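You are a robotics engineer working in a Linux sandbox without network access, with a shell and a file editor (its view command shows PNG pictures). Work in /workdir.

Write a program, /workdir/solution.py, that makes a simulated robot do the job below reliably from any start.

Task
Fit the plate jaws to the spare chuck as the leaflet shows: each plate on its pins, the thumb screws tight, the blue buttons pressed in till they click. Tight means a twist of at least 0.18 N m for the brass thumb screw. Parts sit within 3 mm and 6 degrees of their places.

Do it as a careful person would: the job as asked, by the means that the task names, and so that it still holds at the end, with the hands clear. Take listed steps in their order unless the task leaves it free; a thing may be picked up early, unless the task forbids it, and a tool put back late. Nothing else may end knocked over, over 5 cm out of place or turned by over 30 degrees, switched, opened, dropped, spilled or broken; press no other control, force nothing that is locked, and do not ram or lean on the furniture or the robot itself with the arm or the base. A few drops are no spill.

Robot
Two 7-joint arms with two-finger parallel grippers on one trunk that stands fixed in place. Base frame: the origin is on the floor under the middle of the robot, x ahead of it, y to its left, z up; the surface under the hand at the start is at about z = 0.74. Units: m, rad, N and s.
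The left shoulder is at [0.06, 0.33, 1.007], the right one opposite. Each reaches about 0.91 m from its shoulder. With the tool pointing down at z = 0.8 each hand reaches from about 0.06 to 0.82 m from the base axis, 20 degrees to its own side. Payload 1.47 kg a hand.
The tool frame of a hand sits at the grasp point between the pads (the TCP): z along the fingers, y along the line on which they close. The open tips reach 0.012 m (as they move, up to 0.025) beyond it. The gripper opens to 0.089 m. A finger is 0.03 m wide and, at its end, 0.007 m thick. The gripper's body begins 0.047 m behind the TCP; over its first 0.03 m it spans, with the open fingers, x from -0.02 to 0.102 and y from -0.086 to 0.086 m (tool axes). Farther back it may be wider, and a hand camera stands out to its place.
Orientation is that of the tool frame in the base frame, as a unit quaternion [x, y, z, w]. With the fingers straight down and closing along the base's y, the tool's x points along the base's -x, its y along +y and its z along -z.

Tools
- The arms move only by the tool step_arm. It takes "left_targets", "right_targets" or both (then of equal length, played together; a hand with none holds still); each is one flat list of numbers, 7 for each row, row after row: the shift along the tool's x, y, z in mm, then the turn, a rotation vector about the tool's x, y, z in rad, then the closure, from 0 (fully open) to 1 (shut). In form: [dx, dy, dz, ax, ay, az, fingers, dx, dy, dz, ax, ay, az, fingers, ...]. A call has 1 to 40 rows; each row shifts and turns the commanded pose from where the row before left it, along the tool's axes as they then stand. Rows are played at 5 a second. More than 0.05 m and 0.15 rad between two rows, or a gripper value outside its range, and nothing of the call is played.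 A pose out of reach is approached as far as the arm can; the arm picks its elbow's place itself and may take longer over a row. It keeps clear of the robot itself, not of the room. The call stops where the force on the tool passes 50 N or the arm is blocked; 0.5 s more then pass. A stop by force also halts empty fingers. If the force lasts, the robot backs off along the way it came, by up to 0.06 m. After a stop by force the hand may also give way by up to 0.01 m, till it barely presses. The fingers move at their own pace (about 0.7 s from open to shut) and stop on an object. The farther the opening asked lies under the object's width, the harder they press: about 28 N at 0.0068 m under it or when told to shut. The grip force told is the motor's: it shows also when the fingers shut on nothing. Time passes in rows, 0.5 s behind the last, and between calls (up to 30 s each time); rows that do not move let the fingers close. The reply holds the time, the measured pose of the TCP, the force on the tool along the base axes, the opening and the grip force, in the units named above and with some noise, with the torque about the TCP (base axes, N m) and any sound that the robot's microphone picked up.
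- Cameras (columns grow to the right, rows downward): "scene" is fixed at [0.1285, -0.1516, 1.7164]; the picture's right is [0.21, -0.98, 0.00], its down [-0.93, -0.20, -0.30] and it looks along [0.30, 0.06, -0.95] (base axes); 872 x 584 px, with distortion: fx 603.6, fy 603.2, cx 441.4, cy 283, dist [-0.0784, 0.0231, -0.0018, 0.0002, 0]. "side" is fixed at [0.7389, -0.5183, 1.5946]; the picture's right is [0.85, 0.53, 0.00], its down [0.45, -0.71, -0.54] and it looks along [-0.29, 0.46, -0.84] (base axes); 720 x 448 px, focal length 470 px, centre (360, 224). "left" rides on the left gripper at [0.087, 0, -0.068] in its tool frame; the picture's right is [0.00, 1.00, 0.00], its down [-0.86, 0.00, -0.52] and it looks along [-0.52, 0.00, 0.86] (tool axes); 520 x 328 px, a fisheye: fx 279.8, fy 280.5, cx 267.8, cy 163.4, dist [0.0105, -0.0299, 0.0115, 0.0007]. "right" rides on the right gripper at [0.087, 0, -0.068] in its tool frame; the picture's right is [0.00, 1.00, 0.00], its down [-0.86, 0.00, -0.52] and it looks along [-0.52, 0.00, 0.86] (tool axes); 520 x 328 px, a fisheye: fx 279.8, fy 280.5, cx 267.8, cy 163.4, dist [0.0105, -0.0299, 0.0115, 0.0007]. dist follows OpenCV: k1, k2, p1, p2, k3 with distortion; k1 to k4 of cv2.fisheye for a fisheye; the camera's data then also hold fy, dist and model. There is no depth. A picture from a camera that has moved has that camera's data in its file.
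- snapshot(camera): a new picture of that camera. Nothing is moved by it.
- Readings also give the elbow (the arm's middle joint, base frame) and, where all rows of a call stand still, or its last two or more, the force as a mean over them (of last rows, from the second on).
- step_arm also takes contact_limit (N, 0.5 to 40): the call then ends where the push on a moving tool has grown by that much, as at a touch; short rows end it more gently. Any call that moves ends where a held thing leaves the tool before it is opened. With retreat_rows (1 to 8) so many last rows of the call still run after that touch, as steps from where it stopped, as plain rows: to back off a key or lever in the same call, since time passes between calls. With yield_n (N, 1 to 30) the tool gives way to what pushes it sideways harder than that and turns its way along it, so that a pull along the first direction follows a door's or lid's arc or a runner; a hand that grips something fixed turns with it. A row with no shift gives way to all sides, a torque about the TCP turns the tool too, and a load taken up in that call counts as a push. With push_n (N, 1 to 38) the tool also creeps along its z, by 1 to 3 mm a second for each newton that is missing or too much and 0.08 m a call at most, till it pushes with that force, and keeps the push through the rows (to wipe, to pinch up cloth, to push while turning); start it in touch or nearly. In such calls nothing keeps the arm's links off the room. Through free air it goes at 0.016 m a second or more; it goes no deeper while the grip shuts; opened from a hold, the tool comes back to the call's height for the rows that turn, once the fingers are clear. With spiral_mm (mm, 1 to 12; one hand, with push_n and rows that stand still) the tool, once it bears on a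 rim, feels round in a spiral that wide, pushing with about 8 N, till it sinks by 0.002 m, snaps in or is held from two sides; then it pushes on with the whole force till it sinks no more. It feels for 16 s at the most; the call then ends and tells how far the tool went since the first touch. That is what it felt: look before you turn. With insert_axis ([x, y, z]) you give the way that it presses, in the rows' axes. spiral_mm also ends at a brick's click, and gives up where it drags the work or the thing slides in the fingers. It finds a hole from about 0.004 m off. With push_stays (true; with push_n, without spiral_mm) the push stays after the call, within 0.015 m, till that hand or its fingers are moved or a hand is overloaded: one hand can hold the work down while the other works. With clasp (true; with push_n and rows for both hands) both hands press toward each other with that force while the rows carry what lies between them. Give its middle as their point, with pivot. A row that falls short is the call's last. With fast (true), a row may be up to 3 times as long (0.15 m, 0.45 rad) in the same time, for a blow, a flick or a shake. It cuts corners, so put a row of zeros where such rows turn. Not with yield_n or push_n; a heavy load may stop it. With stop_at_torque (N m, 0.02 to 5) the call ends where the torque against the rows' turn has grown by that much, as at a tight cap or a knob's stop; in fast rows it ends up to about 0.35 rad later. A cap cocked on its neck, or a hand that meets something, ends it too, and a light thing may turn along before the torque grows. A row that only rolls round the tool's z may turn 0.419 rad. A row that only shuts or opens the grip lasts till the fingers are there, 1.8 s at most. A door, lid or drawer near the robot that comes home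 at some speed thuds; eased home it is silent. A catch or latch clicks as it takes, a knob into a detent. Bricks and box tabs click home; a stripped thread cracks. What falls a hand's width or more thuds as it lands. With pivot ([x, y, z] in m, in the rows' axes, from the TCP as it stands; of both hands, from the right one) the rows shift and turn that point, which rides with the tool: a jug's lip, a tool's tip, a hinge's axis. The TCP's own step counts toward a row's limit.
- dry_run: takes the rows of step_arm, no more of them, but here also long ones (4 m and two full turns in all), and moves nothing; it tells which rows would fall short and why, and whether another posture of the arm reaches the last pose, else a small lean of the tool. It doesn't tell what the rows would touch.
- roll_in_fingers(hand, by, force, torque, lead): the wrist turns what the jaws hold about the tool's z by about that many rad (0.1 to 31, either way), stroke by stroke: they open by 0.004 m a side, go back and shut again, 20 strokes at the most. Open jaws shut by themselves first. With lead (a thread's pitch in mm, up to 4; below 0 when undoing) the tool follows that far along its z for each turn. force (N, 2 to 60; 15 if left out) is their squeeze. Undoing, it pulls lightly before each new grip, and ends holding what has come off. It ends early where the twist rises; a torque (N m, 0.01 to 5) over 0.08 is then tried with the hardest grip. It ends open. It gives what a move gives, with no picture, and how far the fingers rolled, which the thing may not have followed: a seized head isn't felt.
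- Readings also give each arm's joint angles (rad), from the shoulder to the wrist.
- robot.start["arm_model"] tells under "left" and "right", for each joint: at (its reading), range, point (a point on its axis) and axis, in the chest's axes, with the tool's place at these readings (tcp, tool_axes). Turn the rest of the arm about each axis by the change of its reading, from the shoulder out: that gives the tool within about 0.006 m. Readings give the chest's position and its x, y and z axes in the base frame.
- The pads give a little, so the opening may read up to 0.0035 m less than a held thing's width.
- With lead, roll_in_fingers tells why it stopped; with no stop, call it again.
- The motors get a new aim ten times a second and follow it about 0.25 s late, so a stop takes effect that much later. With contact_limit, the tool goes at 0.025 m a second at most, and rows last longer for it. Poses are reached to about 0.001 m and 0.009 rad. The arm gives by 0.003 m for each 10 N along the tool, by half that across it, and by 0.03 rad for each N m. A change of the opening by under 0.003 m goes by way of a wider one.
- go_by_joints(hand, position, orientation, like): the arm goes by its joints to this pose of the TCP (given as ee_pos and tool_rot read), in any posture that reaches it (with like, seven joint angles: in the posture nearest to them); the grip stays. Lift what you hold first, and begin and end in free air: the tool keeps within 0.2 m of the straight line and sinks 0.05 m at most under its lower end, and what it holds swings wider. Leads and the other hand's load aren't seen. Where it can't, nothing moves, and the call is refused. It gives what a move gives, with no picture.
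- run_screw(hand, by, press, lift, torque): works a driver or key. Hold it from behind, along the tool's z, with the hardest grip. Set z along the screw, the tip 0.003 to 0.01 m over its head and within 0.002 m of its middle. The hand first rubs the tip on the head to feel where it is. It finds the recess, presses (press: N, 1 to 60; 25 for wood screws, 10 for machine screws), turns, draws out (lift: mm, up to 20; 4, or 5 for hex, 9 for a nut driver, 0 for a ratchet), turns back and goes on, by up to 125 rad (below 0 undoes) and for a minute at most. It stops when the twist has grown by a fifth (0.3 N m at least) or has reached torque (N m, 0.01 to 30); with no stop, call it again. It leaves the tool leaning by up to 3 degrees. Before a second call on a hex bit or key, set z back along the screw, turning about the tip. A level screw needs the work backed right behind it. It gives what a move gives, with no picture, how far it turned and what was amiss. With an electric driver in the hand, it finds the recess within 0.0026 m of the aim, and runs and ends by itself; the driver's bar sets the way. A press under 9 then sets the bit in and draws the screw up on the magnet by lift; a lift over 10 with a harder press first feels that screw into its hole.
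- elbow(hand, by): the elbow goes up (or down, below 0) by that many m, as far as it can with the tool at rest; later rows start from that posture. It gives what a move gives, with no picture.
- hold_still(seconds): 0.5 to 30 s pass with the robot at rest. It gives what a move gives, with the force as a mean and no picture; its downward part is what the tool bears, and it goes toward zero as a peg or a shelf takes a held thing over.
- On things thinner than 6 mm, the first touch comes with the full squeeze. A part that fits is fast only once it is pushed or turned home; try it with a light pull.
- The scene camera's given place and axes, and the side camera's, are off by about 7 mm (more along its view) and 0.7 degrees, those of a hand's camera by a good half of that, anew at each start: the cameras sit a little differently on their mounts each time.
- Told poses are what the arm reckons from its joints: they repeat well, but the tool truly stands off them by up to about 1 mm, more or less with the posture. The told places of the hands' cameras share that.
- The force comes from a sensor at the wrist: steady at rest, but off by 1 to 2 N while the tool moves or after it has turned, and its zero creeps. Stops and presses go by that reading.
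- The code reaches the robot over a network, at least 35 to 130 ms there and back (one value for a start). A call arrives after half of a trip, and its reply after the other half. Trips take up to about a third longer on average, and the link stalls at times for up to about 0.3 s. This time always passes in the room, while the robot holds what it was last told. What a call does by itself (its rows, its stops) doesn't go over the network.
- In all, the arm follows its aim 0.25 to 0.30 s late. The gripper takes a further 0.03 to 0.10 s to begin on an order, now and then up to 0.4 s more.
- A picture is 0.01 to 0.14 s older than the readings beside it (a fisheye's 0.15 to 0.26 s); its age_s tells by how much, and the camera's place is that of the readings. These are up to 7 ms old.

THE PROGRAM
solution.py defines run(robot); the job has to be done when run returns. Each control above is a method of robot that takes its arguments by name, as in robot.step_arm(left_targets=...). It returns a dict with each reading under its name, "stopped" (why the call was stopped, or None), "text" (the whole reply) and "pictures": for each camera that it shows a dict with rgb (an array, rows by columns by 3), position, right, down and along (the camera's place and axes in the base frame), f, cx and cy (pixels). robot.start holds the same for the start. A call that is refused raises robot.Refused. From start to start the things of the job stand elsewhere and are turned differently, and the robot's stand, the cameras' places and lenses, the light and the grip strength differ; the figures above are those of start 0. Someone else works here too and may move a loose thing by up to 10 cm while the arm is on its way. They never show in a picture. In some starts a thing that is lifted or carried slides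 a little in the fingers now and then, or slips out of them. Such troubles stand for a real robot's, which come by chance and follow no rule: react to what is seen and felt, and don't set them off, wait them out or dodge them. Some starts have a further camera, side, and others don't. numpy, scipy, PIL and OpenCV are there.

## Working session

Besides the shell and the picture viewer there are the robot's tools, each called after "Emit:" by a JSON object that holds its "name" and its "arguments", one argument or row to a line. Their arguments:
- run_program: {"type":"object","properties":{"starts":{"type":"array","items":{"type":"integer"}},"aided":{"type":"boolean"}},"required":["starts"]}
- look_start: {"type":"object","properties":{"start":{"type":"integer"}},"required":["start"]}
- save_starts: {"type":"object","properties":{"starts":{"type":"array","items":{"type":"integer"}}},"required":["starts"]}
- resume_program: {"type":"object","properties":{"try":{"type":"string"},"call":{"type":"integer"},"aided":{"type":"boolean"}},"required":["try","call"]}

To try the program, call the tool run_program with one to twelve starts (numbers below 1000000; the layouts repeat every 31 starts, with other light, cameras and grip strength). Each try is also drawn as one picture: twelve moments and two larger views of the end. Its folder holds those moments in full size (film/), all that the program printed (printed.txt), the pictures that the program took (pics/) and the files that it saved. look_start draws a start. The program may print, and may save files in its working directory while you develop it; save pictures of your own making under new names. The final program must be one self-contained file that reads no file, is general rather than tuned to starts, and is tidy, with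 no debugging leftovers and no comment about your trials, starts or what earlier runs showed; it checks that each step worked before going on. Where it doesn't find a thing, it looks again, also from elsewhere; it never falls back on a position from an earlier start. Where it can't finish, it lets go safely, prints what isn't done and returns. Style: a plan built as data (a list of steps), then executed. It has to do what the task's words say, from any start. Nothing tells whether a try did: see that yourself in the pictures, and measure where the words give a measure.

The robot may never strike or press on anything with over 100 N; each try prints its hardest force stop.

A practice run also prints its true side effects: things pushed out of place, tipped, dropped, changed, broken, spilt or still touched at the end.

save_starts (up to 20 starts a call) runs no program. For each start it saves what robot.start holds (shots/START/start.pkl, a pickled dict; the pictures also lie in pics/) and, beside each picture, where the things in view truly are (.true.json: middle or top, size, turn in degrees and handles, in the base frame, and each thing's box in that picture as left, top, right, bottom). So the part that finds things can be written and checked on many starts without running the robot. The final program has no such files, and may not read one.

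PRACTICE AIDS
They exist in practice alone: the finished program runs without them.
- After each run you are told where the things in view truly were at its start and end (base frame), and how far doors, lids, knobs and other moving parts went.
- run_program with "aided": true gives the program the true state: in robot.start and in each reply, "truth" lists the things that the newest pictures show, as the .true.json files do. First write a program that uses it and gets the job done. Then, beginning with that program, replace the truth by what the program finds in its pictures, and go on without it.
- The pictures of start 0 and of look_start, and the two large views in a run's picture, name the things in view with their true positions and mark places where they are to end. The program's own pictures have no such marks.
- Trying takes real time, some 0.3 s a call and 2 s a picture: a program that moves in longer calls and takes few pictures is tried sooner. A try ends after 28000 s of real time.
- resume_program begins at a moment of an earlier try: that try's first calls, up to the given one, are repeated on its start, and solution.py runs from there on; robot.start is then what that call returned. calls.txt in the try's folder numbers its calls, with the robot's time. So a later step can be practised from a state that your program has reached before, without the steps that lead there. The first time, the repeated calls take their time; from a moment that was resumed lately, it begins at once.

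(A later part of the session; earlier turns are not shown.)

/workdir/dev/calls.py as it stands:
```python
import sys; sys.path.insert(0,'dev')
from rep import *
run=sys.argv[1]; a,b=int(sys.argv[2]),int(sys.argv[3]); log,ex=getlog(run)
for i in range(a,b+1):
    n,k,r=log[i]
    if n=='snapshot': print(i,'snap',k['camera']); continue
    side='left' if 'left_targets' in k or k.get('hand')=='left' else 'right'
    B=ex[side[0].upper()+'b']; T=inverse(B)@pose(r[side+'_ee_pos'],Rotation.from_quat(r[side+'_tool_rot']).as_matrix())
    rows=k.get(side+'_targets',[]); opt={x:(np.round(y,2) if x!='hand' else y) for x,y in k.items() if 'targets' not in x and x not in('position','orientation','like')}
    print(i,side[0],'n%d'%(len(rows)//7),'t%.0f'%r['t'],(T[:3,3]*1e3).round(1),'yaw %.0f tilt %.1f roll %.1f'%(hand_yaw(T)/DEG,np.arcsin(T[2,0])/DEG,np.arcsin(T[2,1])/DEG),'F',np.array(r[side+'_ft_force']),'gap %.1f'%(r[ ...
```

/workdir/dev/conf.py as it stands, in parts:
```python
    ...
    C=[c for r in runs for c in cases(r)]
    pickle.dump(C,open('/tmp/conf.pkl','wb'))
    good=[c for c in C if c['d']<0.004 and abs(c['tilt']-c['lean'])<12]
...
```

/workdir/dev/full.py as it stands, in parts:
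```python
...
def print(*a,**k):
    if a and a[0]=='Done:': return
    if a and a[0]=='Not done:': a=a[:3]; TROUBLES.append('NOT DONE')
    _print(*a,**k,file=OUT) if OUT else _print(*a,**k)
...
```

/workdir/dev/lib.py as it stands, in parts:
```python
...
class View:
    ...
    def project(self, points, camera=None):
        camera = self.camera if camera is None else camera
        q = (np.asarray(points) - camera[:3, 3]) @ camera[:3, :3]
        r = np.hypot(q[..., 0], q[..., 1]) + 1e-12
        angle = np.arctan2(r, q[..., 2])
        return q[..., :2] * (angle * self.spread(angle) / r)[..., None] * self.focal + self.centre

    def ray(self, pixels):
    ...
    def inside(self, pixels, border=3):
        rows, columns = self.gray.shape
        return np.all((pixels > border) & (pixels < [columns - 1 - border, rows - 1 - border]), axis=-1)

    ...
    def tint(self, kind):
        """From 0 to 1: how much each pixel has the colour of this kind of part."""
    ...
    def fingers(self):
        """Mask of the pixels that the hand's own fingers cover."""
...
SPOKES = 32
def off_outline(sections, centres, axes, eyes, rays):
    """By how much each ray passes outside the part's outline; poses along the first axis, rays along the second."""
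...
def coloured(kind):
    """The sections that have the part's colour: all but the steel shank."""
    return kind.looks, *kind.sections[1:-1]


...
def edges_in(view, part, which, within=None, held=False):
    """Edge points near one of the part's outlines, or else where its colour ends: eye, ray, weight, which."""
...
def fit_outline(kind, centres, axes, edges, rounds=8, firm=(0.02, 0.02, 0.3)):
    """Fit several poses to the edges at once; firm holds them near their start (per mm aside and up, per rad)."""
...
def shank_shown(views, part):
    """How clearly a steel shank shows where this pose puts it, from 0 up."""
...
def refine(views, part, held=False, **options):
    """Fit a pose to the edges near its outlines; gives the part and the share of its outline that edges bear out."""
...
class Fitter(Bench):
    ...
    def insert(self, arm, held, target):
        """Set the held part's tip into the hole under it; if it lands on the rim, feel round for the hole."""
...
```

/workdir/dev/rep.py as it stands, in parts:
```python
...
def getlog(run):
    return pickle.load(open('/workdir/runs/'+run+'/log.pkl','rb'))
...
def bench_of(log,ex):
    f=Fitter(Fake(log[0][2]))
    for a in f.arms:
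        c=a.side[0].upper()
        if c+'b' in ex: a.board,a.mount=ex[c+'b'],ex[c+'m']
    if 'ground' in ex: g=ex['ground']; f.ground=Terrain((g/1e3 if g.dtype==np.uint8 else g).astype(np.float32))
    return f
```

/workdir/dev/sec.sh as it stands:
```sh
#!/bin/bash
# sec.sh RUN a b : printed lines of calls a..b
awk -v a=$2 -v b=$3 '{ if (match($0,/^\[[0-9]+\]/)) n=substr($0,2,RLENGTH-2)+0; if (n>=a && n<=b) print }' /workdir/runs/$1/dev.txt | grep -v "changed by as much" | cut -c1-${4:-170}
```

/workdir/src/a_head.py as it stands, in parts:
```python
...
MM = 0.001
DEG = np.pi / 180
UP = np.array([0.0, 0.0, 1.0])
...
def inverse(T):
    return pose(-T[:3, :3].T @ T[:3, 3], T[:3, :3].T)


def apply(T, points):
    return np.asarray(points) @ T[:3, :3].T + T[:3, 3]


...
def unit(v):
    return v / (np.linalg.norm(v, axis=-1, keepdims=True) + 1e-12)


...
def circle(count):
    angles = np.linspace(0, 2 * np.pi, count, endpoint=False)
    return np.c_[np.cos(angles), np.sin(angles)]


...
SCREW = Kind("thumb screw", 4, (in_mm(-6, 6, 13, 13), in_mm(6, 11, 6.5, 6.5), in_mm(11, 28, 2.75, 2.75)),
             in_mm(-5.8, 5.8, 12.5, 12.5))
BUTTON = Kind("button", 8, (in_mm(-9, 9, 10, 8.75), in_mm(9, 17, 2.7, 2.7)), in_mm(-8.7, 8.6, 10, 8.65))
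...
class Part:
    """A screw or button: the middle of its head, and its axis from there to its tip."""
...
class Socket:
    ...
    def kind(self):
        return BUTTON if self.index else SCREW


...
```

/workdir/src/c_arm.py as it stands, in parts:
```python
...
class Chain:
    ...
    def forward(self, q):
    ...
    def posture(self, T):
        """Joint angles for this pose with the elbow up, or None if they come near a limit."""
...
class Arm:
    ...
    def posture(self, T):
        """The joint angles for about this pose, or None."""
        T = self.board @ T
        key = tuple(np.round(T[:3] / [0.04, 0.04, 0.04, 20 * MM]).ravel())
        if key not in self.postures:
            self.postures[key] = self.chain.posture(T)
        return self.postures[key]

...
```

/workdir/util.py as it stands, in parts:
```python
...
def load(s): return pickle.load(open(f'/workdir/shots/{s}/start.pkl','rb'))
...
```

```bash
cd /workdir && cat > dev/conf2.py <<'E'
import sys,os,time; sys.path.insert(0,'dev')
from rep import *
from multiprocessing import Pool
C=pickle.load(open('/tmp/conf.pkl','rb'))
def mk(p): return Part(SCREW if p[0].startswith('th') else BUTTON,p[1],p[2])
def f(k):
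    c=C[k]; v=c['v']; part=mk(c['part']); t=time.time()
    seen,share=refine([v],part,firm=(0.1,5,8))
    if share<0.2 or share>0.8: return None
    edges=edges_in(v,Part(part.kind,seen.centre,-UP),0)
    alts=[]
    if len(edges)>=12:
        axes=unit(np.vstack([-UP,np.c_[circle(5),-np.ones(5)],np.c_[circle(8),np.zeros(8)]]))
        cs,ax,ag=fit_outline(part.kind,np.tile(seen.centre,(len(axes),1)),axes,edges,firm=(0.1,0.3,0.3))
        own=fit_outline(part.kind,seen.centre[None],seen.axis[None],edges,firm=(0.1,0.3,8))[2].sum()/SPOKES
        sight=unit(seen.centre-v.eye); mirror=2*(seen.axis@sight)*sight-seen.axis
        far=(np.abs(ax@seen.axis)<np.cos(25*DEG))&(np.abs(ax@mirror)<np.cos(25*DEG))
        alt=(ag.sum(axis=1)*far).max()/SPOKES
    else: own=alt=0
    # colour overlap
    px=v.project(seen.centre).round().astype(int); r=int(2.0*part.kind.radius*v.focal[0]/np.linalg.norm(seen.centre-v.eye))
    g=np.stack(np.meshgrid(np.arange(-r,r+1),np.arange(-r,r+1)),-1).reshape(-1,2)+px; g=g[v.inside(g)]; g=g[v.fingers()[g[:,1],g[:,0]]==0]
    off=off_outline(coloured(part.kind),seen.centre[None],seen.axis[None],v.eye,v.ray(g))[0]; tint=v.tint(part.kind)[g[:,1],g[:,0]]
    ins=tint[off<-0.7*MM].mean(); out=tint[(off>0.8*MM)&(off<3*MM)].mean()
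    return k,share,own,alt,ins,out,shank_shown([v],seen),time.time()-t
R=[r for r in Pool(6).map(f,range(len(C))) if r]
for k,share,own,alt,ins,out,sh,t in sorted(R,key=lambda r:r[1]):
    c=C[k]; g=c['d']<0.004 and abs(c['tilt']-c['lean'])<12
    if not g or share<0.58 or alt-own>0.05 or out>0.15: print(c['run'],c['i'],c['part'][0][:2],(c['part'][1]*1e3).round(),'good' if g else 'BAD ','share %.2f own %.2f alt %.2f diff %.2f | in %.2f out %.2f shank %.2f'%(share,own,alt,alt-own,ins,out,sh))
print(len(R),np.mean([r[-1] for r in R]))
E
python3 dev/conf2.py
```

```text
037_start27 411 th [  60. -150.   45.] BAD  share 0.30 own 0.33 alt 0.50 diff 0.17 | in 0.64 out 0.15 shank -0.01
037_start27 339 th [-53.  -1.  99.] BAD  share 0.34 own 0.34 alt 0.58 diff 0.24 | in 0.54 out 0.00 shank 0.04
037_start27 49 th [ 105. -336.    6.] good share 0.36 own 0.38 alt 0.37 diff -0.00 | in 0.76 out 0.00 shank 0.20
037_start8 237 th [ 185. -238.   28.] good share 0.37 own 0.57 alt 0.54 diff -0.03 | in 0.28 out 0.17 shank 0.00
037_start27 325 th [  60. -150.   45.] BAD  share 0.41 own 0.38 alt 0.51 diff 0.13 | in 0.74 out 0.17 shank 0.05
037_start27 616 bu [-33.  76.  91.] good share 0.41 own 0.35 alt 0.32 diff -0.03 | in 0.90 out 0.00 shank 0.00
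037_start20 477 bu [-38. -75.  91.] good share 0.44 own 0.40 alt 0.34 diff -0.07 | in 0.97 out 0.00 shank 0.00
037_start19 66 th [ 231. -209.    6.] good share 0.45 own 0.57 alt 0.47 diff -0.10 | in 0.80 out 0.00 shank 0.11
037_start27 616 bu [-36. -74.  91.] good share 0.45 own 0.41 alt 0.32 diff -0.09 | in 0.94 out 0.00 shank 0.00
037_start20 477 th [54. -2. 93.] good share 0.46 own 0.86 alt 0.67 diff -0.19 | in 0.46 out 0.00 shank 0.00
037_start27 78 th [  60. -150.   45.] BAD  share 0.46 own 0.51 alt 0.46 diff -0.05 | in 0.81 out 0.03 shank 0.05
037_start20 556 bu [-37. -75.  91.] good share 0.47 own 0.43 alt 0.33 diff -0.09 | in 0.96 out 0.00 shank 0.00
037_start27 327 th [  60. -150.   45.] BAD  share 0.47 own 0.34 alt 0.39 diff 0.05 | in 0.74 out 0.03 shank 0.00
037_start27 409 th [  60. -150.   45.] BAD  share 0.48 own 0.37 alt 0.55 diff 0.18 | in 0.61 out 0.18 shank 0.01
037_start27 132 bu [ -48. -239.   34.] BAD  share 0.48 own 0.85 alt 0.42 diff -0.44 | in 0.82 out 0.26 shank 0.00
037_start0 90 th [  20. -292.   11.] BAD  share 0.48 own 0.32 alt 0.51 diff 0.19 | in 0.87 out 0.01 shank -0.03
037_start20 556 th [55. -1. 93.] good share 0.48 own 0.80 alt 0.62 diff -0.18 | in 0.46 out 0.01 shank 0.00
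037_start21 503 bu [-32.  77.  91.] good share 0.49 own 0.41 alt 0.33 diff -0.08 | in 0.96 out 0.00 shank 0.00
037_start27 380 th [-52.   0.  99.] BAD  share 0.50 own 0.57 alt 0.54 diff -0.02 | in 0.76 out 0.00 shank -0.06
037_start27 397 th [-51.  -4.  95.] good share 0.50 own 0.55 alt 0.40 diff -0.15 | in 0.70 out 0.00 shank 0.14
034_start11 362 th [53. -4. 93.] good share 0.51 own 0.62 alt 0.54 diff -0.08 | in 0.32 out 0.00 shank 0.00
037_start8 441 bu [-104.  -46.   28.] good share 0.51 own 0.37 alt 0.32 diff -0.05 | in 0.42 out 0.00 shank 0.00
037_start19 104 th [  44. -305.    6.] good share 0.51 own 0.55 alt 0.47 diff -0.08 | in 0.81 out 0.00 shank 0.20
037_start20 278 th [54. -1. 99.] good share 0.51 own 0.78 alt 0.70 diff -0.08 | in 0.52 out 0.00 shank 0.00
034_start11 501 bu [-31.  77.  91.] good share 0.52 own 0.47 alt 0.33 diff -0.14 | in 0.99 out 0.00 shank 0.00
034_start11 441 th [54. -4. 93.] good share 0.53 own 0.65 alt 0.52 diff -0.12 | in 0.32 out 0.00 shank 0.00
037_start20 556 bu [-34.  75.  91.] good share 0.53 own 0.50 alt 0.32 diff -0.19 | in 0.95 out 0.00 shank 0.00
037_start19 122 th [-106. -160.   38.] good share 0.53 own 0.56 alt 0.43 diff -0.13 | in 0.75 out 0.00 shank 0.16
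037_start19 86 th [-106. -216.   38.] good share 0.54 own 0.54 alt 0.36 diff -0.17 | in 0.78 out 0.00 shank 0.14
037_start0 103 th [  16. -293.   10.] BAD  share 0.55 own 0.47 alt 0.51 diff 0.04 | in 0.81 out 0.00 shank -0.01
034_start11 214 th [54. -0. 99.] good share 0.56 own 0.88 alt 0.68 diff -0.20 | in 0.38 out 0.00 shank 0.00
034_start11 501 th [53. -4. 93.] good share 0.56 own 0.67 alt 0.53 diff -0.13 | in 0.28 out 0.00 shank 0.00
034_start0 188 th [147. -93.  26.] good share 0.56 own 0.65 alt 0.37 diff -0.28 | in 0.97 out 0.02 shank 0.10
037_start21 264 th [54. -0. 99.] good share 0.57 own 0.89 alt 0.63 diff -0.26 | in 0.36 out 0.00 shank 0.00
034_start11 501 bu [-42. -72.  91.] good share 0.58 own 0.49 alt 0.32 diff -0.16 | in 0.98 out 0.00 shank 0.00
037_start0 79 th [  20. -292.   11.] BAD  share 0.58 own 0.46 alt 0.49 diff 0.03 | in 0.78 out 0.07 shank -0.07
034_start11 488 bu [ 111. -255.   29.] good share 0.63 own 0.55 alt 0.68 diff 0.13 | in 0.87 out 0.00 shank 0.00
037_start20 142 th [  60. -150.   45.] good share 0.68 own 0.54 alt 0.56 diff 0.01 | in 0.99 out 0.16 shank 0.00
034_start5 65 th [  60. -150.   45.] good share 0.69 own 0.59 alt 0.51 diff -0.09 | in 0.97 out 0.15 shank 0.00
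036_start5 58 th [  60. -150.   45.] good share 0.73 own 0.60 alt 0.47 diff -0.13 | in 1.00 out 0.15 shank 0.00
037_start20 120 bu [ 152. -147.   29.] good share 0.74 own 0.49 alt 0.69 diff 0.20 | in 0.71 out 0.00 shank 0.00
034_start11 40 bu [ 152. -131.   29.] good share 0.74 own 0.44 alt 0.70 diff 0.25 | in 0.74 out 0.00 shank 0.00
037_start20 280 th [ 204. -244.   28.] good share 0.75 own 0.45 alt 0.45 diff 0.00 | in 0.25 out 0.17 shank 0.00
034_start14 445 bu [-128.  -46.   29.] good share 0.76 own 0.56 alt 0.64 diff 0.09 | in 0.78 out 0.00 shank 0.00
037_start19 270 th [129. -11.  40.] good share 0.76 own 0.61 alt 0.49 diff -0.11 | in 0.20 out 0.30 shank 0.00
037_start19 470 th [ 8. 53. 93.] good share 0.77 own 0.44 alt 0.59 diff 0.15 | in 0.87 out 0.00 shank 0.00
037_start0 116 th [  17. -293.   11.] good share 0.77 own 0.42 alt 0.49 diff 0.07 | in 0.80 out 0.00 shank 0.10
036_start15 57 bu [ 150. -176.   29.] good share 0.77 own 0.45 alt 0.53 diff 0.08 | in 0.68 out 0.00 shank 0.00
037_start20 477 th [ 1. 53. 93.] good share 0.78 own 0.49 alt 0.56 diff 0.06 | in 0.86 out 0.00 shank 0.00
037_start8 199 th [  60. -220.   45.] good share 0.78 own 0.60 alt 0.66 diff 0.06 | in 0.82 out 0.06 shank 0.00
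037_start27 383 th [ 1. 54. 94.] good share 0.78 own 0.44 alt 0.68 diff 0.24 | in 0.85 out 0.00 shank 0.00
037_start27 312 th [-0. 54. 99.] good share 0.79 own 0.35 alt 0.67 diff 0.32 | in 0.86 out 0.00 shank 0.00
037_start8 491 th [ 6. 53. 93.] good share 0.79 own 0.45 alt 0.60 diff 0.15 | in 0.86 out 0.00 shank 0.00
037_start19 496 th [ 8. 53. 93.] good share 0.79 own 0.46 alt 0.57 diff 0.11 | in 0.88 out 0.00 shank 0.00
037_start27 393 th [ 1. 54. 94.] good share 0.80 own 0.48 alt 0.62 diff 0.14 | in 0.86 out 0.00 shank 0.00
037_start19 444 th [ 8. 53. 93.] good share 0.80 own 0.50 alt 0.57 diff 0.07 | in 0.87 out 0.00 shank 0.00
183 0.09559214831701393
```

```bash
cd /workdir && dev/sec.sh 037_start0 30 260 190 | grep -v "straighten\|  chuck \[\|stock:" | sed -n 1,140p; python3 dev/calls.py 037_start20 462 472 100
```

```text
        new bu[-161.6  -87.4    8.5] lean 84 h 2
        new bu[  96.3 -107.9   28.9] lean 0 h -180
        new bu[134.3 -50.9  28.9] lean 0 h -180
        new bu[-161.6 -133.3   16.7] lean 0 h -180
        new bu[-162.4   -9.8    8.8] lean 84 h 0
        new bu[ -88.9 -303.3    9.2] lean 180 h 0
        new bu[ -10.5 -279.3   28.7] lean 0 h -180
        new bu[-161.6 -236.     8.9] lean 84 h -1
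        new th[147.7 -92.7  26.2] lean 65 h -109
        new th[ 148.8 -191.9   40. ] lean 5 h -168
        new th[  48.2 -304.7    6.5] lean 180 h 0
        new th[-93.8  15.   39.7] lean 0 h -180
[33] OK find the plates, screws and buttons t 54
[33]   carry bu[ -88.9 -303.3    9.2] lean 180 h 0 | right w20 risk 24.1 bend -160 x 0 d 0.5 yaw 90 tilt -20 roll 0 -> bu[  89.  -235.    47.8] lean 115 h 90 t 35.5
[36]     confirm bu ok share 0.81 shift [-0.02 -0.95  0.01] ang 3.1
[37]     feel 5N left 0.7 F [ 0.2 -0.   0.1] gap 28.8
[38]     grasp gap 19.1 force 28.3 stray 0.2
[39]     feel 10N left 0.9 F [ 0.1  0.3 -0.2] gap 19.1
[41]     feel 3N left 0.8 F [-0.  -0.3 -0.1] gap 19.1
        new bu[  89.4 -228.8   43.8] lean 89 h 85
[49]   carry bu[  89.4 -228.8   43.8] lean 89 h 85 | right w20 risk 15.6 bend 40 x -4 d -3.5 yaw 85 tilt 49 roll 0 -> bu[ -99.6 -239.1   36.8] lean 0 h -180 t 107.5
[51]     confirm bu ok share 0.88 shift [-0.52 -0.98 -0.06] ang 8.7
[52]     feel 5N left 0.8 F [ 0.2 -0.1  0. ] gap 29.6
[53]     grasp gap 19.9 force 27.7 stray 0.3
[54]     feel 10N left 0.8 F [-0.1  0.   0.1] gap 19.9
[56]     in hand share 0.85 shift [0.16 0.06 0.88] ang 8.8 tip [-1.95  0.06  2.4 ]
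[58]     feel 3N left 5.6 F [ 0.1 -0.3  0.8] gap 19.9
[59]       row 2 (right hand): it sank and bears again, or is held from two sides 
[62]     confirm bu ok share 0.82 shift [-1.64 -0.65 -0.  ] ang 1.8
[62]   carry th[  48.2 -304.7    6.5] lean 180 h 0 | right w26 risk 20.7 bend -170 x -4 d 0.5 yaw 90 tilt -9 roll 0 -> th[  89.  -235.    49.2] lean 115 h 90 t 140.9
[64]     confirm th ok share 0.78 shift [ 0.26 -0.34 -0.14] ang 2.2
[65]     feel 5N left 0.7 F [0.  0.2 0.2] gap 34.9
[66]     grasp gap 25.6 force 28.4 stray 0.1
[67]     feel 10N left 1.0 F [-0.1 -0.2 -0.6] gap 25.6
[68]       row 8 (right hand): the held thing left the tool 
[68] TROUBLE stand awkward screws and buttons in the racks: the right arm was stopped in row 8 (right hand): the held thing left the tool; the commanded pose is now the measured one t 156
        new th[  20.1 -292.1   11.4] lean 154 h 81
[77] OK look again t 169
[77]   carry th[  20.1 -292.1   11.4] lean 154 h 81 | right w6 risk 19.7 bend -150 x 2 d -13.4 yaw -71 tilt -7 roll 12 -> th[  89.  -235.    49.2] lean 115 h 90 t 169.0
[79]     confirm th ok share 0.58 shift [-0.34  0.02  0.09] ang 6.7
[80]     feel 5N left 12.9 F [-0.1 -0.1  1. ] gap 14.5
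[80]     grasp gap 14.5 force 0.1 stray 0.2
[80] TROUBLE stand awkward screws and buttons in the racks: the hand met something on its way down t 177
        new th[  20.  -292.1   10.9] lean 180 h 0
[88] OK look again t 193
[88]   carry th[  20.  -292.1   10.9] lean 180 h 0 | right w6 risk 19.2 bend -150 x 6 d -13.4 yaw 0 tilt -29 roll 0 -> th[  89.  -235.    49.2] lean 115 h 90 t 192.7
[90]     confirm th ok share 0.48 shift [-0.04  0.51  0.01] ang 10.8
[91]     feel 5N left 0.9 F [-0.1  0.1  0.1] gap 14.1
[92]     grasp gap 0.0 force 22.0 stray 0.4
[92] TROUBLE stand awkward screws and buttons in the racks: the fingers closed to 0 mm, not 6 mm t 203
        new th[  16.5 -293.4   10.3] lean 180 h 0
[101] OK look again t 219
[101]   carry th[  16.5 -293.4   10.3] lean 180 h 0 | right w6 risk 19.5 bend -160 x -1 d -14.8 yaw 14 tilt -20 roll 0 -> th[  89.  -235.    49.2] lean 115 h 90 t 218.8
[103]     confirm th ok share 0.55 shift [-0.79 -0.26  0.02] ang 1.6
[104]     feel 5N left 10.6 F [0.3 0.  0.4] gap 14.5
[104]     grasp gap 14.5 force 0.0 stray 0.7
[104] TROUBLE stand awkward screws and buttons in the racks: the hand met something on its way down t 229
        new th[  16.7 -293.4   11. ] lean 146 h -101
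[114] OK look again t 245
[114]   carry th[  16.7 -293.4   11. ] lean 146 h -101 | right w6 risk 22.7 bend -150 x 2 d -16.4 yaw 78 tilt 3 roll 0 -> th[  89.  -235.    49.2] lean 115 h 90 t 244.7
[116]     confirm th ok share 0.77 shift [ 0.27 -0.96  0.04] ang 6.7
[117]     feel 5N left 0.7 F [ 0.2 -0.1  0.2] gap 14.5
[118]     grasp gap 5.7 force 26.6 stray 0.1
[119]     feel 10N left 0.8 F [ 0.  -0.  -0.7] gap 5.7
[121]     feel 3N left 0.4 F [0.3 0.4 0.2] gap 5.7
        new th[  88.2 -277.2   24.7] lean 30 h -89
[129]   carry bu[-161.6  -87.4    8.5] lean 84 h 2 | right w20 risk 19.3 bend 90 x 4 d 3.5 yaw 2 tilt -5 roll 0 -> bu[  89.  -232.    44.9] lean 90 h 90 t 284.0
[131]     confirm bu ok share 0.89 shift [-0.21  0.24  0.02] ang 1.8
[132]     feel 5N left 0.3 F [ 0.1 -0.  -0.2] gap 29.6
[133]     grasp gap 19.9 force 27.5 stray 0.1
[134]     feel 10N left 0.4 F [ 0.2 -0.2  0. ] gap 19.9
[136]     feel 3N left 0.4 F [-0.1  0.   0.2] gap 19.9
        new bu[  89.3 -232.1   43.6] lean 88 h 91
[144]   carry bu[  89.3 -232.1   43.6] lean 88 h 91 | right w20 risk 15.2 bend -60 x -8 d 0.5 yaw -88 tilt -28 roll 0 -> bu[ -47.6 -135.1   36.8] lean 0 h -180 t 314.3
[146]     confirm bu ok share 0.84 shift [-0.55  1.58 -0.16] ang 2.8
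[147]     feel 5N left 1.3 F [ 0.4 -0.4  0.3] gap 28.8
[148]     grasp gap 19.9 force 27.4 stray 0.1
[149]     feel 10N left 1.2 F [-0.1 -0.3 -0.1] gap 19.9
[151]     in hand share 0.80 shift [-2.69  0.    1.88] ang 0.6 tip [-2.77  0.    1.73]
[153]     feel 3N left 0.5 F [ 0.   0.1 -0.4] gap 19.9
[156]     confirm bu ok share 0.86 shift [ 0.44  0.11 -0.03] ang 2.7
[156]   carry bu[-162.4   -9.8    8.8] lean 84 h 0 | right w20 risk 18.9 bend -90 x -4 d 3.5 yaw 179 tilt 5 roll 0 -> bu[  89.  -232.    44.9] lean 90 h 90 t 337.8
[158]     confirm bu ok share 0.89 shift [0.34 0.78 0.09] ang 6.9
[159]     feel 5N left 0.6 F [-0.3  0.   0.1] gap 28.3
[160]     grasp gap 19.9 force 28.2 stray 0.3
[161]     feel 10N left 1.0 F [ 0.1 -0.  -0.1] gap 19.9
[164]     feel 3N left 0.5 F [-0.2  0.1  0.4] gap 19.9
        new bu[  88.5 -231.8   44. ] lean 83 h 92
[172]   carry bu[  88.5 -231.8   44. ] lean 83 h 92 | right w20 risk 14.6 bend 30 x -4 d -1.5 yaw 92 tilt 53 roll 0 -> bu[ -47.6 -187.1   36.8] lean 0 h -180 t 379.4
[174]     confirm bu ok share 0.91 shift [-0.49 -0.25 -0.06] ang 1.9
[175]     feel 5N left 0.6 F [ 0.2 -0.1  0.1] gap 28.8
[176]     grasp gap 19.9 force 27.7 stray 0.4
[177]     feel 10N left 0.7 F [ 0.1 -0.1 -0.2] gap 19.9
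[179]     in hand share 0.78 shift [-2.62  0.39  0.51] ang 4.9 tip [-3.9   0.39  1.18]
[181]     feel 3N left 4.6 F [-0.2 -0.1  0.2] gap 19.5
[182]       row 2 (right hand): it sank and bears again, or is held from two sides 
[185]     confirm bu ok share 0.95 shift [-1.67  0.33  0.05] ang 5.8
[185]   carry bu[-161.6 -236.     8.9] lean 84 h -1 | right w20 risk 18.8 bend 90 x 4 d 3.5 yaw -1 tilt -5 roll 0 -> bu[  89.  -232.    44.9] lean 90 h 90 t 410.8
[187]     confirm bu ok share 0.81 shift [-0.32  0.78  0.04] ang 0.3
[188]     feel 5N left 0.9 F [-0.   0.   0.1] gap 29.6
[189]     grasp gap 19.9 force 28.4 stray 0.0
[190]     feel 10N left 1.0 F [-0.1 -0.  -0.5] gap 19.9
[191]       row 15 (right hand): the held thing left the tool 
[191] TROUBLE stand awkward screws and buttons in the racks: the right arm was stopped in row 15 (right hand): the held thing left the tool; the commanded pose is now the measured one t 424
        new bu[ -44.5 -245.8   34.6] lean 89 h -141
[200] OK look again t 437
[200]   carry bu[ -44.5 -245.8   34.6] lean 89 h -141 | right w20 risk 17.5 bend -60 x -4 d -1.5 yaw 38 tilt -29 roll 0 -> bu[  60.4 -150.    46.1] lean 0 h -180 t 437.1
[202]     confirm bu ok share 0.80 shift [-1.28 -0.98 -0.12] ang 1.3
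[203]     feel 5N left 0.3 F [ 0.1  0.2 -0.1] gap 28.8
[204]     grasp gap 20.4 force 27.8 stray 0.2
[205]     feel 10N left 0.6 F [-0.4 -0.1 -0.1] gap 20.4
[207]     in hand share 0.79 shift [-2.69  0.19  1.92] ang 1.9 tip [-2.96  0.19  1.42]
[209]     feel 3N left 0.5 F [-0.1 -0.  -0.3] gap 20.4
[212]     confirm bu ok share 0.90 shift [ 0.28 -0.67 -0.01] ang 0.9
[212]   carry th[147.7 -92.7  26.2] lean 65 h -109 | right w12 risk 24.0 bend 1 x 4 d -7.7 yaw -19 tilt 0 roll -24 -> th[-110.  -161.    38.6] lean 90 h 0 t 459.3
[214]     confirm th ok share 0.71 shift [-0.94 -0.56 -0.07] ang 4.9
[215]     feel 5N left 0.5 F [ 0.1 -0.1  0. ] gap 20.8
[216]     grasp gap 12.0 force 27.8 stray 0.3
[217]     feel 10N left 1.5 F [-0.1 -0.1 -0.6] gap 12.0
[219]     feel 3N left 1.1 F [0.4 0.3 0.1] gap 12.0
        new th[-110.6 -160.5   37.9] lean 87 h 0
[230]   carry th[-110.6 -160.5   37.9] lean 87 h 0 | left w26 risk 12.0 bend -60 x -0 d 3.5 yaw 179 tilt -27 roll 0 -> th[  60.4 -220.    51.7] lean 0 h -180 t 70.8
[235]     confirm th ok share 0.81 shift [ 0.31  0.35 -0.17] ang 2.8
[236]     feel 5N left 0.6 F [ 0.  -0.1 -0.1] gap 35.3
[237]     grasp gap 25.6 force 28.2 stray 0.5
[238]     feel 10N left 1.0 F [-0.1 -0.1 -0.6] gap 25.6
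[240]     in hand share 0.90 shift [-0.53  0.15  1.22] ang 4.4 tip [-1.53  0.15 -0.68]
[242]     feel 3N left 6.8 F [ 0.1  0.2 -0.6] gap 25.6
[243]       row 2 (left hand): the arm was blocked (forearm on something outside) 
[244]     feel 6N left 1.4 F [ 0.2  0.2 -0.6] gap 25.6
[245]     in hand share 0.88 shift [-0.36  0.03  0.29] ang 0.9 tip [-0.55  0.03 -0.1 ]
[247]     feel 3N left 10.2 F [-0.2 -0.  -0.4] gap 25.6
[248]       row 2 (left hand): the arm was blocked (forearm on something outside) 
[249]     feel 6N left 1.2 F [-0.1  0.1 -0.5] gap 25.6
[250]     in hand share 0.91 shift [ 0.28 -0.06 -0.33] ang 0.0 tip [ 0.28 -0.06 -0.33]
[252]     feel 3N left 14.9 F [-0.1  0.  -0.6] gap 25.6
[253]       row 2 (left hand): the arm was blocked (forearm on something outside) 
[254]     feel 6N left 0.6 F [ 0.2 -0.4 -0.9] gap 25.6
[255]     in hand share 0.90 shift [0.05 0.02 0.01] ang 0.1 tip [0.06 0.02 0.04]
[257]     feel 3N left 13.4 F [-0.1  0.  -0.7] gap 25.6
462 r n18 t964 [ 29.5  70.1 138. ] yaw 30 tilt 0.2 roll -0.1 F [ 0.1 -0.2 -0.1] gap 19.4   
463 snap right
464 r n3 t966 [ 30.7  69.3 125.4] yaw 30 tilt 1.7 roll 0.1 F [ 0.1  0.2 -0.1] gap 19.4   
465 r n4 t967 [ 31.3  69.7 118.1] yaw 30 tilt 1.7 roll 0.1 F [-0.2 -0.4  0.3] gap 19.4 {'contact_limit': np.int64(3)} row 4 (right hand): the force on the tool changed by as much as was asked; the commanded pose now li 
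466 r n2 t984 [ 31.7  74.3 114. ] yaw 29 tilt 2.6 roll -0.3 F [0.5 3.5 6.8] gap 19.4 {'push_n': np.int64(8), 'spiral_mm': np.float64(3.5), 'insert_axis': array([-0.03,  0.  ,  1.  ])}  
467 r n7 t986 [ 31.8  74.5 113.1] yaw 29 tilt 2.8 roll -0.5 F [0.1 0.1 0.1] gap 19.4 {'contact_limit': np.int64(10)} row 5 (right hand): the force on the tool changed by as much as was asked; the commanded pose now li 
468 r n3 t988 [ 32.   74.6 113.2] yaw 29 tilt 2.9 roll -0.5 F [-0.2  0.   0.1] gap 19.4   
469 r n7 t990 [ 35.9  76.8 112. ] yaw 29 tilt 3.9 roll -0.8 F [ 0.6 -0.3 12.7] gap 19.4 {'contact_limit': np.int64(18)}  
470 r n3 t992 [ 35.8  76.7 112. ] yaw 29 tilt 3.8 roll -0.7 F [-0.2  0.2 -0.2] gap 0.0   
471 r n4 t993 [ 35.9  76.4 106.8] yaw 29 tilt 3.6 roll -0.8 F [-5.  -4.9 12.3] gap 0.0 {'contact_limit': np.int64(18)}  
472 r n14 t996 [ 36.6  76.8 112.9] yaw 29 tilt 3.8 roll -0.8 F [ 0.1  0.1 -0.4] gap 0.0 {'contact_limit': np.int64(3)}  
```

```bash
cd /workdir && cat > dev/ins.py <<'E'
import sys,os; sys.path.insert(0,'dev')
from rep import *
for run in sorted(os.path.basename(p) for a in sys.argv[1:] for p in glob.glob('runs/'+a+'*')):
    log,ex=getlog(run); out=[]
    for e in ex['ev']:
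        if e[1]=='carry': tgt=e[5]
        if e[1]=='in_hand':
            i=e[0]; where='S' if tgt[1][2]>0.08 else 'r'; k=tgt[0][0]
            if k=='t' and where=='S':
                n=0
                for j in range(i+1,min(i+40,len(log))):
                    if log[j][0]=='snapshot': break
                    n+=log[j][1].get('contact_limit')==3
                out.append('tS%d'%(n-1)); continue
            s=k+where+':'
            if i+3>=len(log): continue
            if 'spiral_mm' in log[i+3][1]:
                r=log[i+3][2]; side=next(x for x in log[i+3][1] if 'targets' in x)[:-8]
                d=(np.array(r[side+'_ee_pos'])-log[i+2][2][side+'_ee_pos'])*1e3
                s+='spiral(%.0fs %s %s d%.1f z%.1f)'%(r['t']-log[i+2][2]['t'],'sank' if 'sank' in (r['stopped'] or '') else (r['stopped'] or 'TIME')[-20:],r.get('heard') or '',np.hypot(*d[:2]),d[2])
            else: s+='direct'+('' if where=='r' or log[i+2][2].get('heard') else '-nosnap')
            out.append(s)
    print(run,*out,'\n')
E
python3 dev/ins.py 034 037; python3 dev/calls.py 037_start0 239 244 130; python3 - <<'E'
import pickle
log,ex=pickle.load(open('/workdir/runs/037_start0/log.pkl','rb'))
for i in (239,242): r=log[i][2]; print(r['left_joint angles'],r['left_elbow'],r['right_joint angles'],r['right_ee_pos'])
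print(log[243][2]['text'][:900])
E
```

```text
034_start0 br:spiral(5s sank  d2.5 z-7.7) br:spiral(18s TIME  d3.5 z-7.3) br:spiral(6s sank  d4.8 z-7.7) br:direct tr:spiral(18s TIME  d1.7 z-13.5) 

034_start1 br:spiral(8s sank  d4.5 z-8.0) br:spiral(3s sank  d1.0 z-6.3) br:spiral(9s sank  d2.1 z-7.7) tr:direct 

034_start11 br:spiral(18s TIME  d0.9 z-6.9) br:spiral(3s sank  d0.5 z-7.3) tS1 tS7 tS7 tS1 tS1 bS:spiral(2s sank  d0.6 z-6.2) bS:direct bS:spiral(4s sank snap d0.3 z-7.3) bS:direct-nosnap bS:spiral(7s sank snap d0.6 z-7.4) bS:direct-nosnap bS:spiral(6s sank snap d1.9 z-6.9) bS:spiral(2s sank snap d0.6 z-6.5) bS:spiral(2s sank snap d0.6 z-6.2) bS:spiral(2s sank snap d0.3 z-6.7) 

034_start14 br:spiral(3s sank  d0.5 z-7.4) br:spiral(7s sank  d2.8 z-5.7) tS1 tS5 tS1 tS6 bS:direct-nosnap bS:spiral(3s sank snap d0.6 z-7.3) bS:spiral(2s sank snap d0.3 z-5.7) bS:spiral(2s sank  d0.3 z-6.2) bS:spiral(3s sank snap d0.9 z-5.4) bS:spiral(3s sank snap d0.6 z-7.2) bS:direct bS:spiral(3s sank snap d0.6 z-7.9) bS:spiral(2s sank snap d1.6 z-7.1) 

034_start38 br:spiral(8s sank  d4.3 z-8.2) tr:direct 

034_start5 br:spiral(8s sank  d1.2 z-6.3) tr:direct tS2 

037_start0 br:spiral(7s sank  d4.0 z-8.2) br:direct br:spiral(5s sank  d2.7 z-7.4) br:direct tr:spiral(2s now the measured one  d6.1 z2.9) tr:spiral(1s now the measured one  d3.1 z1.0) tr:spiral(1s now the measured one  d1.8 z0.6) tr:spiral(1s now the measured one  d1.3 z0.5) 

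037_start19 br:spiral(8s sank  d3.9 z-8.3) tr:spiral(6s sank  d4.5 z-12.6) tr:spiral(6s sank  d2.1 z-12.1) br:spiral(3s sank  d0.4 z-6.7) tr:direct tS1 tS1 tS1 tS1 bS:direct 

037_start20 br:spiral(12s sank  d6.1 z-8.9) br:spiral(14s sank  d5.2 z-8.5) tr:spiral(18s TIME  d1.3 z-14.5) br:direct br:direct tr:direct tS1 tS1 tS4 tS2 bS:spiral(2s sank snap d0.4 z-7.1) bS:spiral(2s sank snap d1.4 z-6.8) bS:spiral(4s sank snap d1.4 z-7.5) bS:spiral(4s sank snap d1.9 z-6.5) bS:spiral(17s TIME  d4.6 z-4.1) bS:spiral(2s sank snap d0.8 z-7.0) bS:spiral(13s sank  d3.8 z-9.2) bS:spiral(3s sank snap d0.6 z-7.8) bS:direct 

037_start21 tr:spiral(8s sank  d3.4 z-13.7) br:spiral(5s sank  d1.4 z-8.1) br:direct br:direct tr:direct tS1 tS1 tS2 tS1 bS:spiral(10s sank  d4.3 z-6.9) bS:direct-nosnap bS:direct-nosnap bS:direct-nosnap bS:direct-nosnap bS:direct bS:spiral(2s sank snap d0.3 z-6.7) bS:direct 

037_start27 tr:spiral(17s TIME  d0.7 z-5.9) br:spiral(17s TIME  d0.5 z-3.2) br:direct br:spiral(13s TIME  d8.9 z-6.6) tS5 tS1 tS1 tr:spiral(16s sank  d1.3 z-7.8) tS1 tr:spiral(17s TIME  d0.0 z-3.4) tS1 bS:spiral(3s sank snap d0.8 z-7.6) bS:spiral(5s sank snap d0.9 z-7.7) bS:direct-nosnap bS:spiral(5s sank snap d2.2 z-7.1) bS:direct-nosnap bS:spiral(3s sank snap d0.2 z-7.4) bS:direct-nosnap bS:spiral(2s sank  d0.4 z-6.2) 

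037_start8 br:spiral(5s sank  d2.4 z-7.5) tr:direct br:spiral(3s sank  d1.1 z-7.5) br:direct tS2 tS2 tS1 tS1 bS:spiral(6s sank snap d1.9 z-5.8) bS:spiral(9s sank snap d1.5 z-8.2) bS:direct bS:direct bS:direct bS:direct bS:spiral(2s sank snap d0.9 z-6.6) bS:direct 

239 l n29 t523 [  60.6 -201.2   90.1] yaw -90 tilt 60.1 roll 0.1 F [-0.3  0.5 -0.4] gap 25.6   
240 snap left
241 l n3 t524 [  60.7 -199.4   77.8] yaw -90 tilt 64.2 roll 0.1 F [-0.5  0.3 -0.6] gap 25.6   
242 l n5 t526 [  61.1 -199.1   68.1] yaw -90 tilt 64.5 roll 0.1 F [ 0.1  0.2 -0.6] gap 25.6 {'contact_limit': np.int64(3)} row 4 (left hand): the force on the tool changed by as much as was asked; the commanded pose now lies on the row's line, as far al 
243 l n2 t528 [  66.3 -202.3   71. ] yaw -90 tilt 65.8 roll -0.6 F [-0.2 -0.4  0.1] gap 25.6 {'push_n': np.int64(8), 'spiral_mm': np.float64(3.5), 'insert_axis': array([-0.9 ,  0.  ,  0.43])} row 2 (left hand): the arm was blocked (forearm on something outside); the commanded pose is now the measured one 
244 l n6 t530 [  61.3 -198.5   92.4] yaw -90 tilt 64.4 roll -0.0 F [ 0.2  0.2 -0.6] gap 25.6 {'contact_limit': np.int64(6)}  
[0.267, 1.347, 1.005, 1.229, -0.012, 0.234, -1.229] [0.33, 0.2099, 1.0449] [0.442, -0.22, -0.791, 2.077, -0.166, 1.225, -0.278] [0.4549, -0.5048, 1.01]
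[0.222, 1.471, 1.11, 1.234, -0.031, 0.185, -1.353] [0.3359, 0.2199, 1.0131] [0.442, -0.22, -0.791, 2.077, -0.166, 1.225, -0.278] [0.455, -0.5047, 1.01]
t: 527.9
left_ee_pos: [0.5506, -0.3171, 0.811]
left_tool_rot: [-0.592, 0.595, -0.386, -0.382]
left_ft_force: [-0.2, -0.4, 0.1]
left_mean force: [-0.68, 1.54, -0.54]
left_ft_torque: [0.09, 0.0, 0.02]
left_finger_gap: 0.0256
left_gripper_force: 27.6
left_joint angles: [0.227, 1.494, 1.131, 1.204, -0.038, 0.188, -1.375]
left_elbow: [0.336, 0.2169, 1.007]
right_ee_pos: [0.4549, -0.5048, 1.01]
right_tool_rot: [1.0, -0.001, 0.0, 0.0]
right_ft_force: [-1.4, 0.3, -1.9]
right_mean force: [-1.24, 0.34, -2.13]
right_ft_torque: [-0.05, -0.22, 0.01]
right_finger_gap: 0.0888
right_gripper_force: 0.0
right_joint angles: [0.442, -0.22, -0.791, 2.077, -0.166, 1.225, -0.278]
right_elbow: [0.051, -0.3759, 1.3011]
left joints allow a turn about the tool's z of: [2.269, -5.061]
the left forearm leant on something, up to 42 N
chest position: [0.0001, -0.0001, 1.007]
chest axes: [[1.0, 0.0, 0.0], [0.0, 1.0, 0.
```

View /workdir/runs/037_start0/film.png

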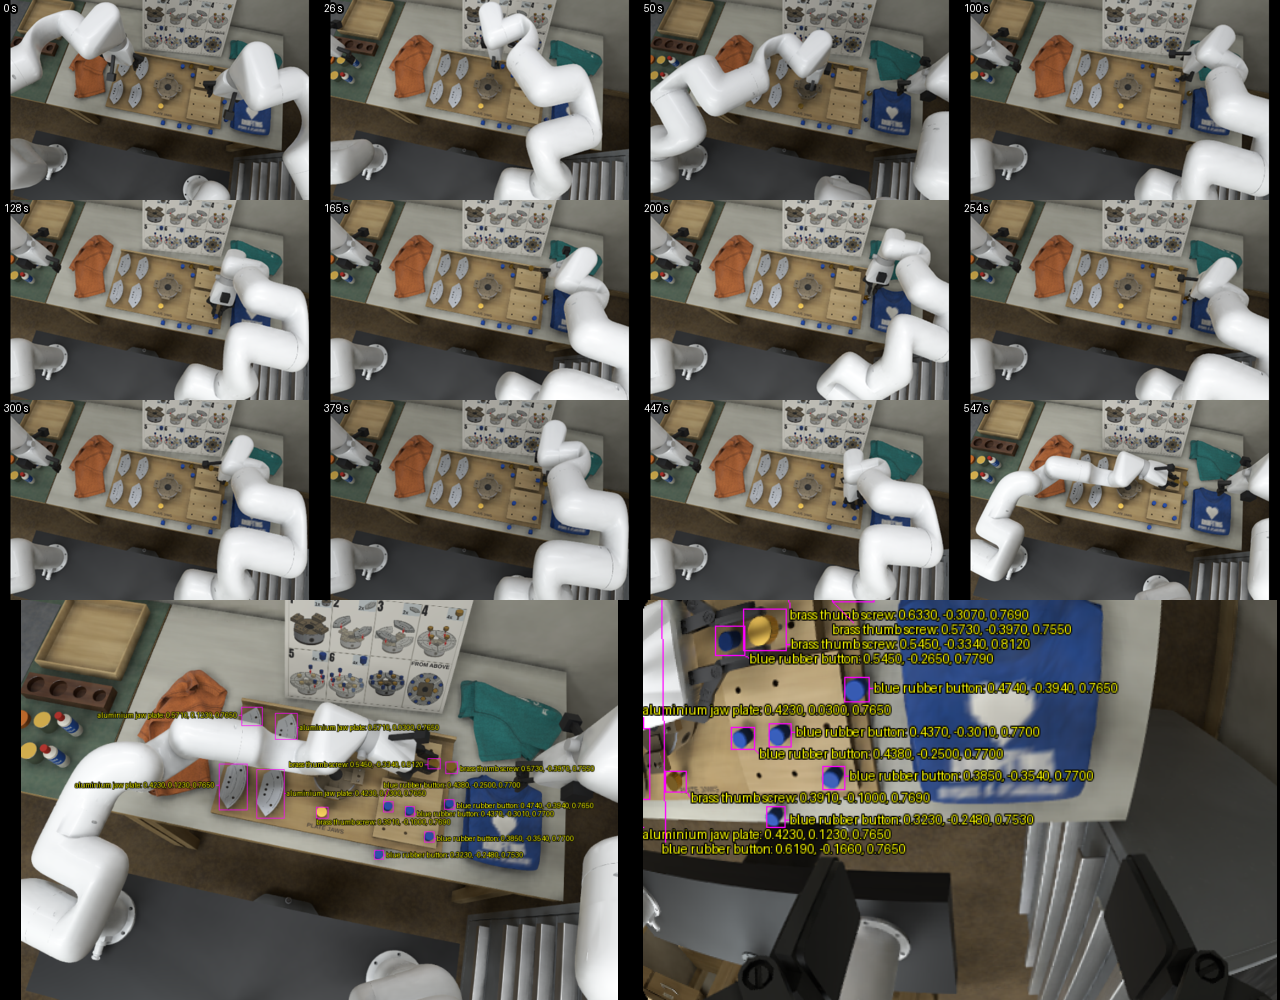

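```bash
cd /workdir && cat > dev/t42.py <<'E'
import sys; sys.path.insert(0,'dev')
from rep import *
log,ex=getlog('037_start0'); f=bench_of(log,ex); a=f.left
for i in (239,242,247,252):
    q=np.array(log[i][2]['left_joint angles']); T,pts,ax=a.chain.forward(q)
    print(i,'q',q); print((apply(inverse(a.board),pts[3:])*1e3).round().tolist(), (apply(inverse(a.board),T[:3,3])*1e3).round())
    q0=a.chain.posture(T); print('   nominal',q0, q0 is not None and (apply(inverse(a.board),a.chain.forward(q0)[1][3:])*1e3).round().tolist())
print(a.chain.limits); print(np.linalg.norm(np.diff(a.chain.points,axis=0),axis=1)); print(apply(inverse(a.chain.tool),a.chain.points)*1e3)
E
python3 dev/t42.py; grep -l "leant" -r runs/*/printed.txt runs/*/dev.txt 2>/dev/null; python3 - <<'E'
import pickle,glob,re
for p in sorted(glob.glob('/workdir/runs/03[3-7]*/log.pkl')):
    log,ex=pickle.load(open(p,'rb'))
    for i,(n,k,r) in enumerate(log):
        m=re.findall(r'[^\n]*leant[^\n]*',r.get('text',''))
        if m: print(p.split('/')[-2],i,m)
E
```

```text
239 q [ 0.27  1.35  1.    1.23 -0.01  0.23 -1.23]
[[-157.0, 324.0, 304.0], [-11.0, 25.0, 191.0], [-11.0, 25.0, 191.0], [61.0, -71.0, 165.0]] [  61. -201.   90.]
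   nominal [ 0.82  1.06  0.    1.12  1.48  0.64 -1.9 ] [[-235.0, 238.0, 365.0], [-11.0, 1.0, 234.0], [-11.0, 1.0, 234.0], [61.0, -71.0, 165.0]]
242 q [ 0.22  1.47  1.11  1.23 -0.03  0.18 -1.35]
[[-150.0, 333.0, 273.0], [-14.0, 30.0, 160.0], [-14.0, 30.0, 160.0], [60.0, -65.0, 133.0]] [  60. -200.   69.]
   nominal [ 0.81  1.1   0.    1.12  1.65  0.68 -2.06] [[-229.0, 238.0, 352.0], [-7.0, 8.0, 207.0], [-7.0, 8.0, 207.0], [60.0, -65.0, 133.0]]
247 q [ 0.22  1.49  1.13  1.23 -0.04  0.17 -1.36]
[[-150.0, 333.0, 268.0], [-17.0, 27.0, 158.0], [-17.0, 27.0, 158.0], [58.0, -67.0, 132.0]] [  59. -204.   71.]
   nominal [ 0.81  1.11  0.    1.11  1.69  0.68 -2.09] [[-230.0, 237.0, 350.0], [-8.0, 6.0, 206.0], [-8.0, 6.0, 206.0], [58.0, -67.0, 132.0]]
252 q [ 0.21  1.5   1.15  1.23 -0.05  0.17 -1.37]
[[-149.0, 336.0, 267.0], [-11.0, 32.0, 159.0], [-11.0, 32.0, 159.0], [65.0, -62.0, 135.0]] [  67. -199.   75.]
   nominal [ 0.8   1.1   0.    1.11  1.7   0.69 -2.1 ] [[-227.0, 239.0, 351.0], [-3.0, 11.0, 208.0], [-3.0, 11.0, 208.0], [65.0, -62.0, 135.0]]
[[-3.05  3.05]
 [-2.02  2.06]
 [-3.05  3.05]
 [-0.05  3.16]
 [-3.05  3.05]
 [-1.66  3.11]
 [-3.05  3.05]]
[0.   0.29 0.05 0.35 0.   0.12]
[[ 399.24  270.49    8.66]
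 [ 399.24  270.49    8.66]
 [ 395.48  268.14 -284.34]
 [ 352.04  238.6  -283.49]
 [  62.93   42.7  -246.83]
 [  62.93   42.7  -246.83]
 [   0.02    0.03 -149.8 ]]
034_start14 54 ['the right forearm leant on something, up to 40 N']
034_start14 55 ['the right forearm leant on something, up to 40 N']
034_start14 56 ['the right forearm leant on something, up to 40 N']
037_start0 242 ['the left forearm leant on something, up to 10 N']
037_start0 243 ['the left forearm leant on something, up to 42 N']
037_start0 247 ['the left forearm leant on something, up to 29 N']
037_start0 248 ['the left forearm leant on something, up to 52 N']
037_start0 252 ['the left forearm leant on something, up to 31 N']
037_start0 253 ['the left forearm leant on something, up to 38 N']
037_start0 254 ['the left forearm leant on something, up to 4 N']
037_start0 257 ['the left forearm leant on something, up to 27 N']
037_start0 258 ['the left forearm leant on something, up to 43 N']
037_start0 259 ['the left forearm leant on something, up to 5 N']
```

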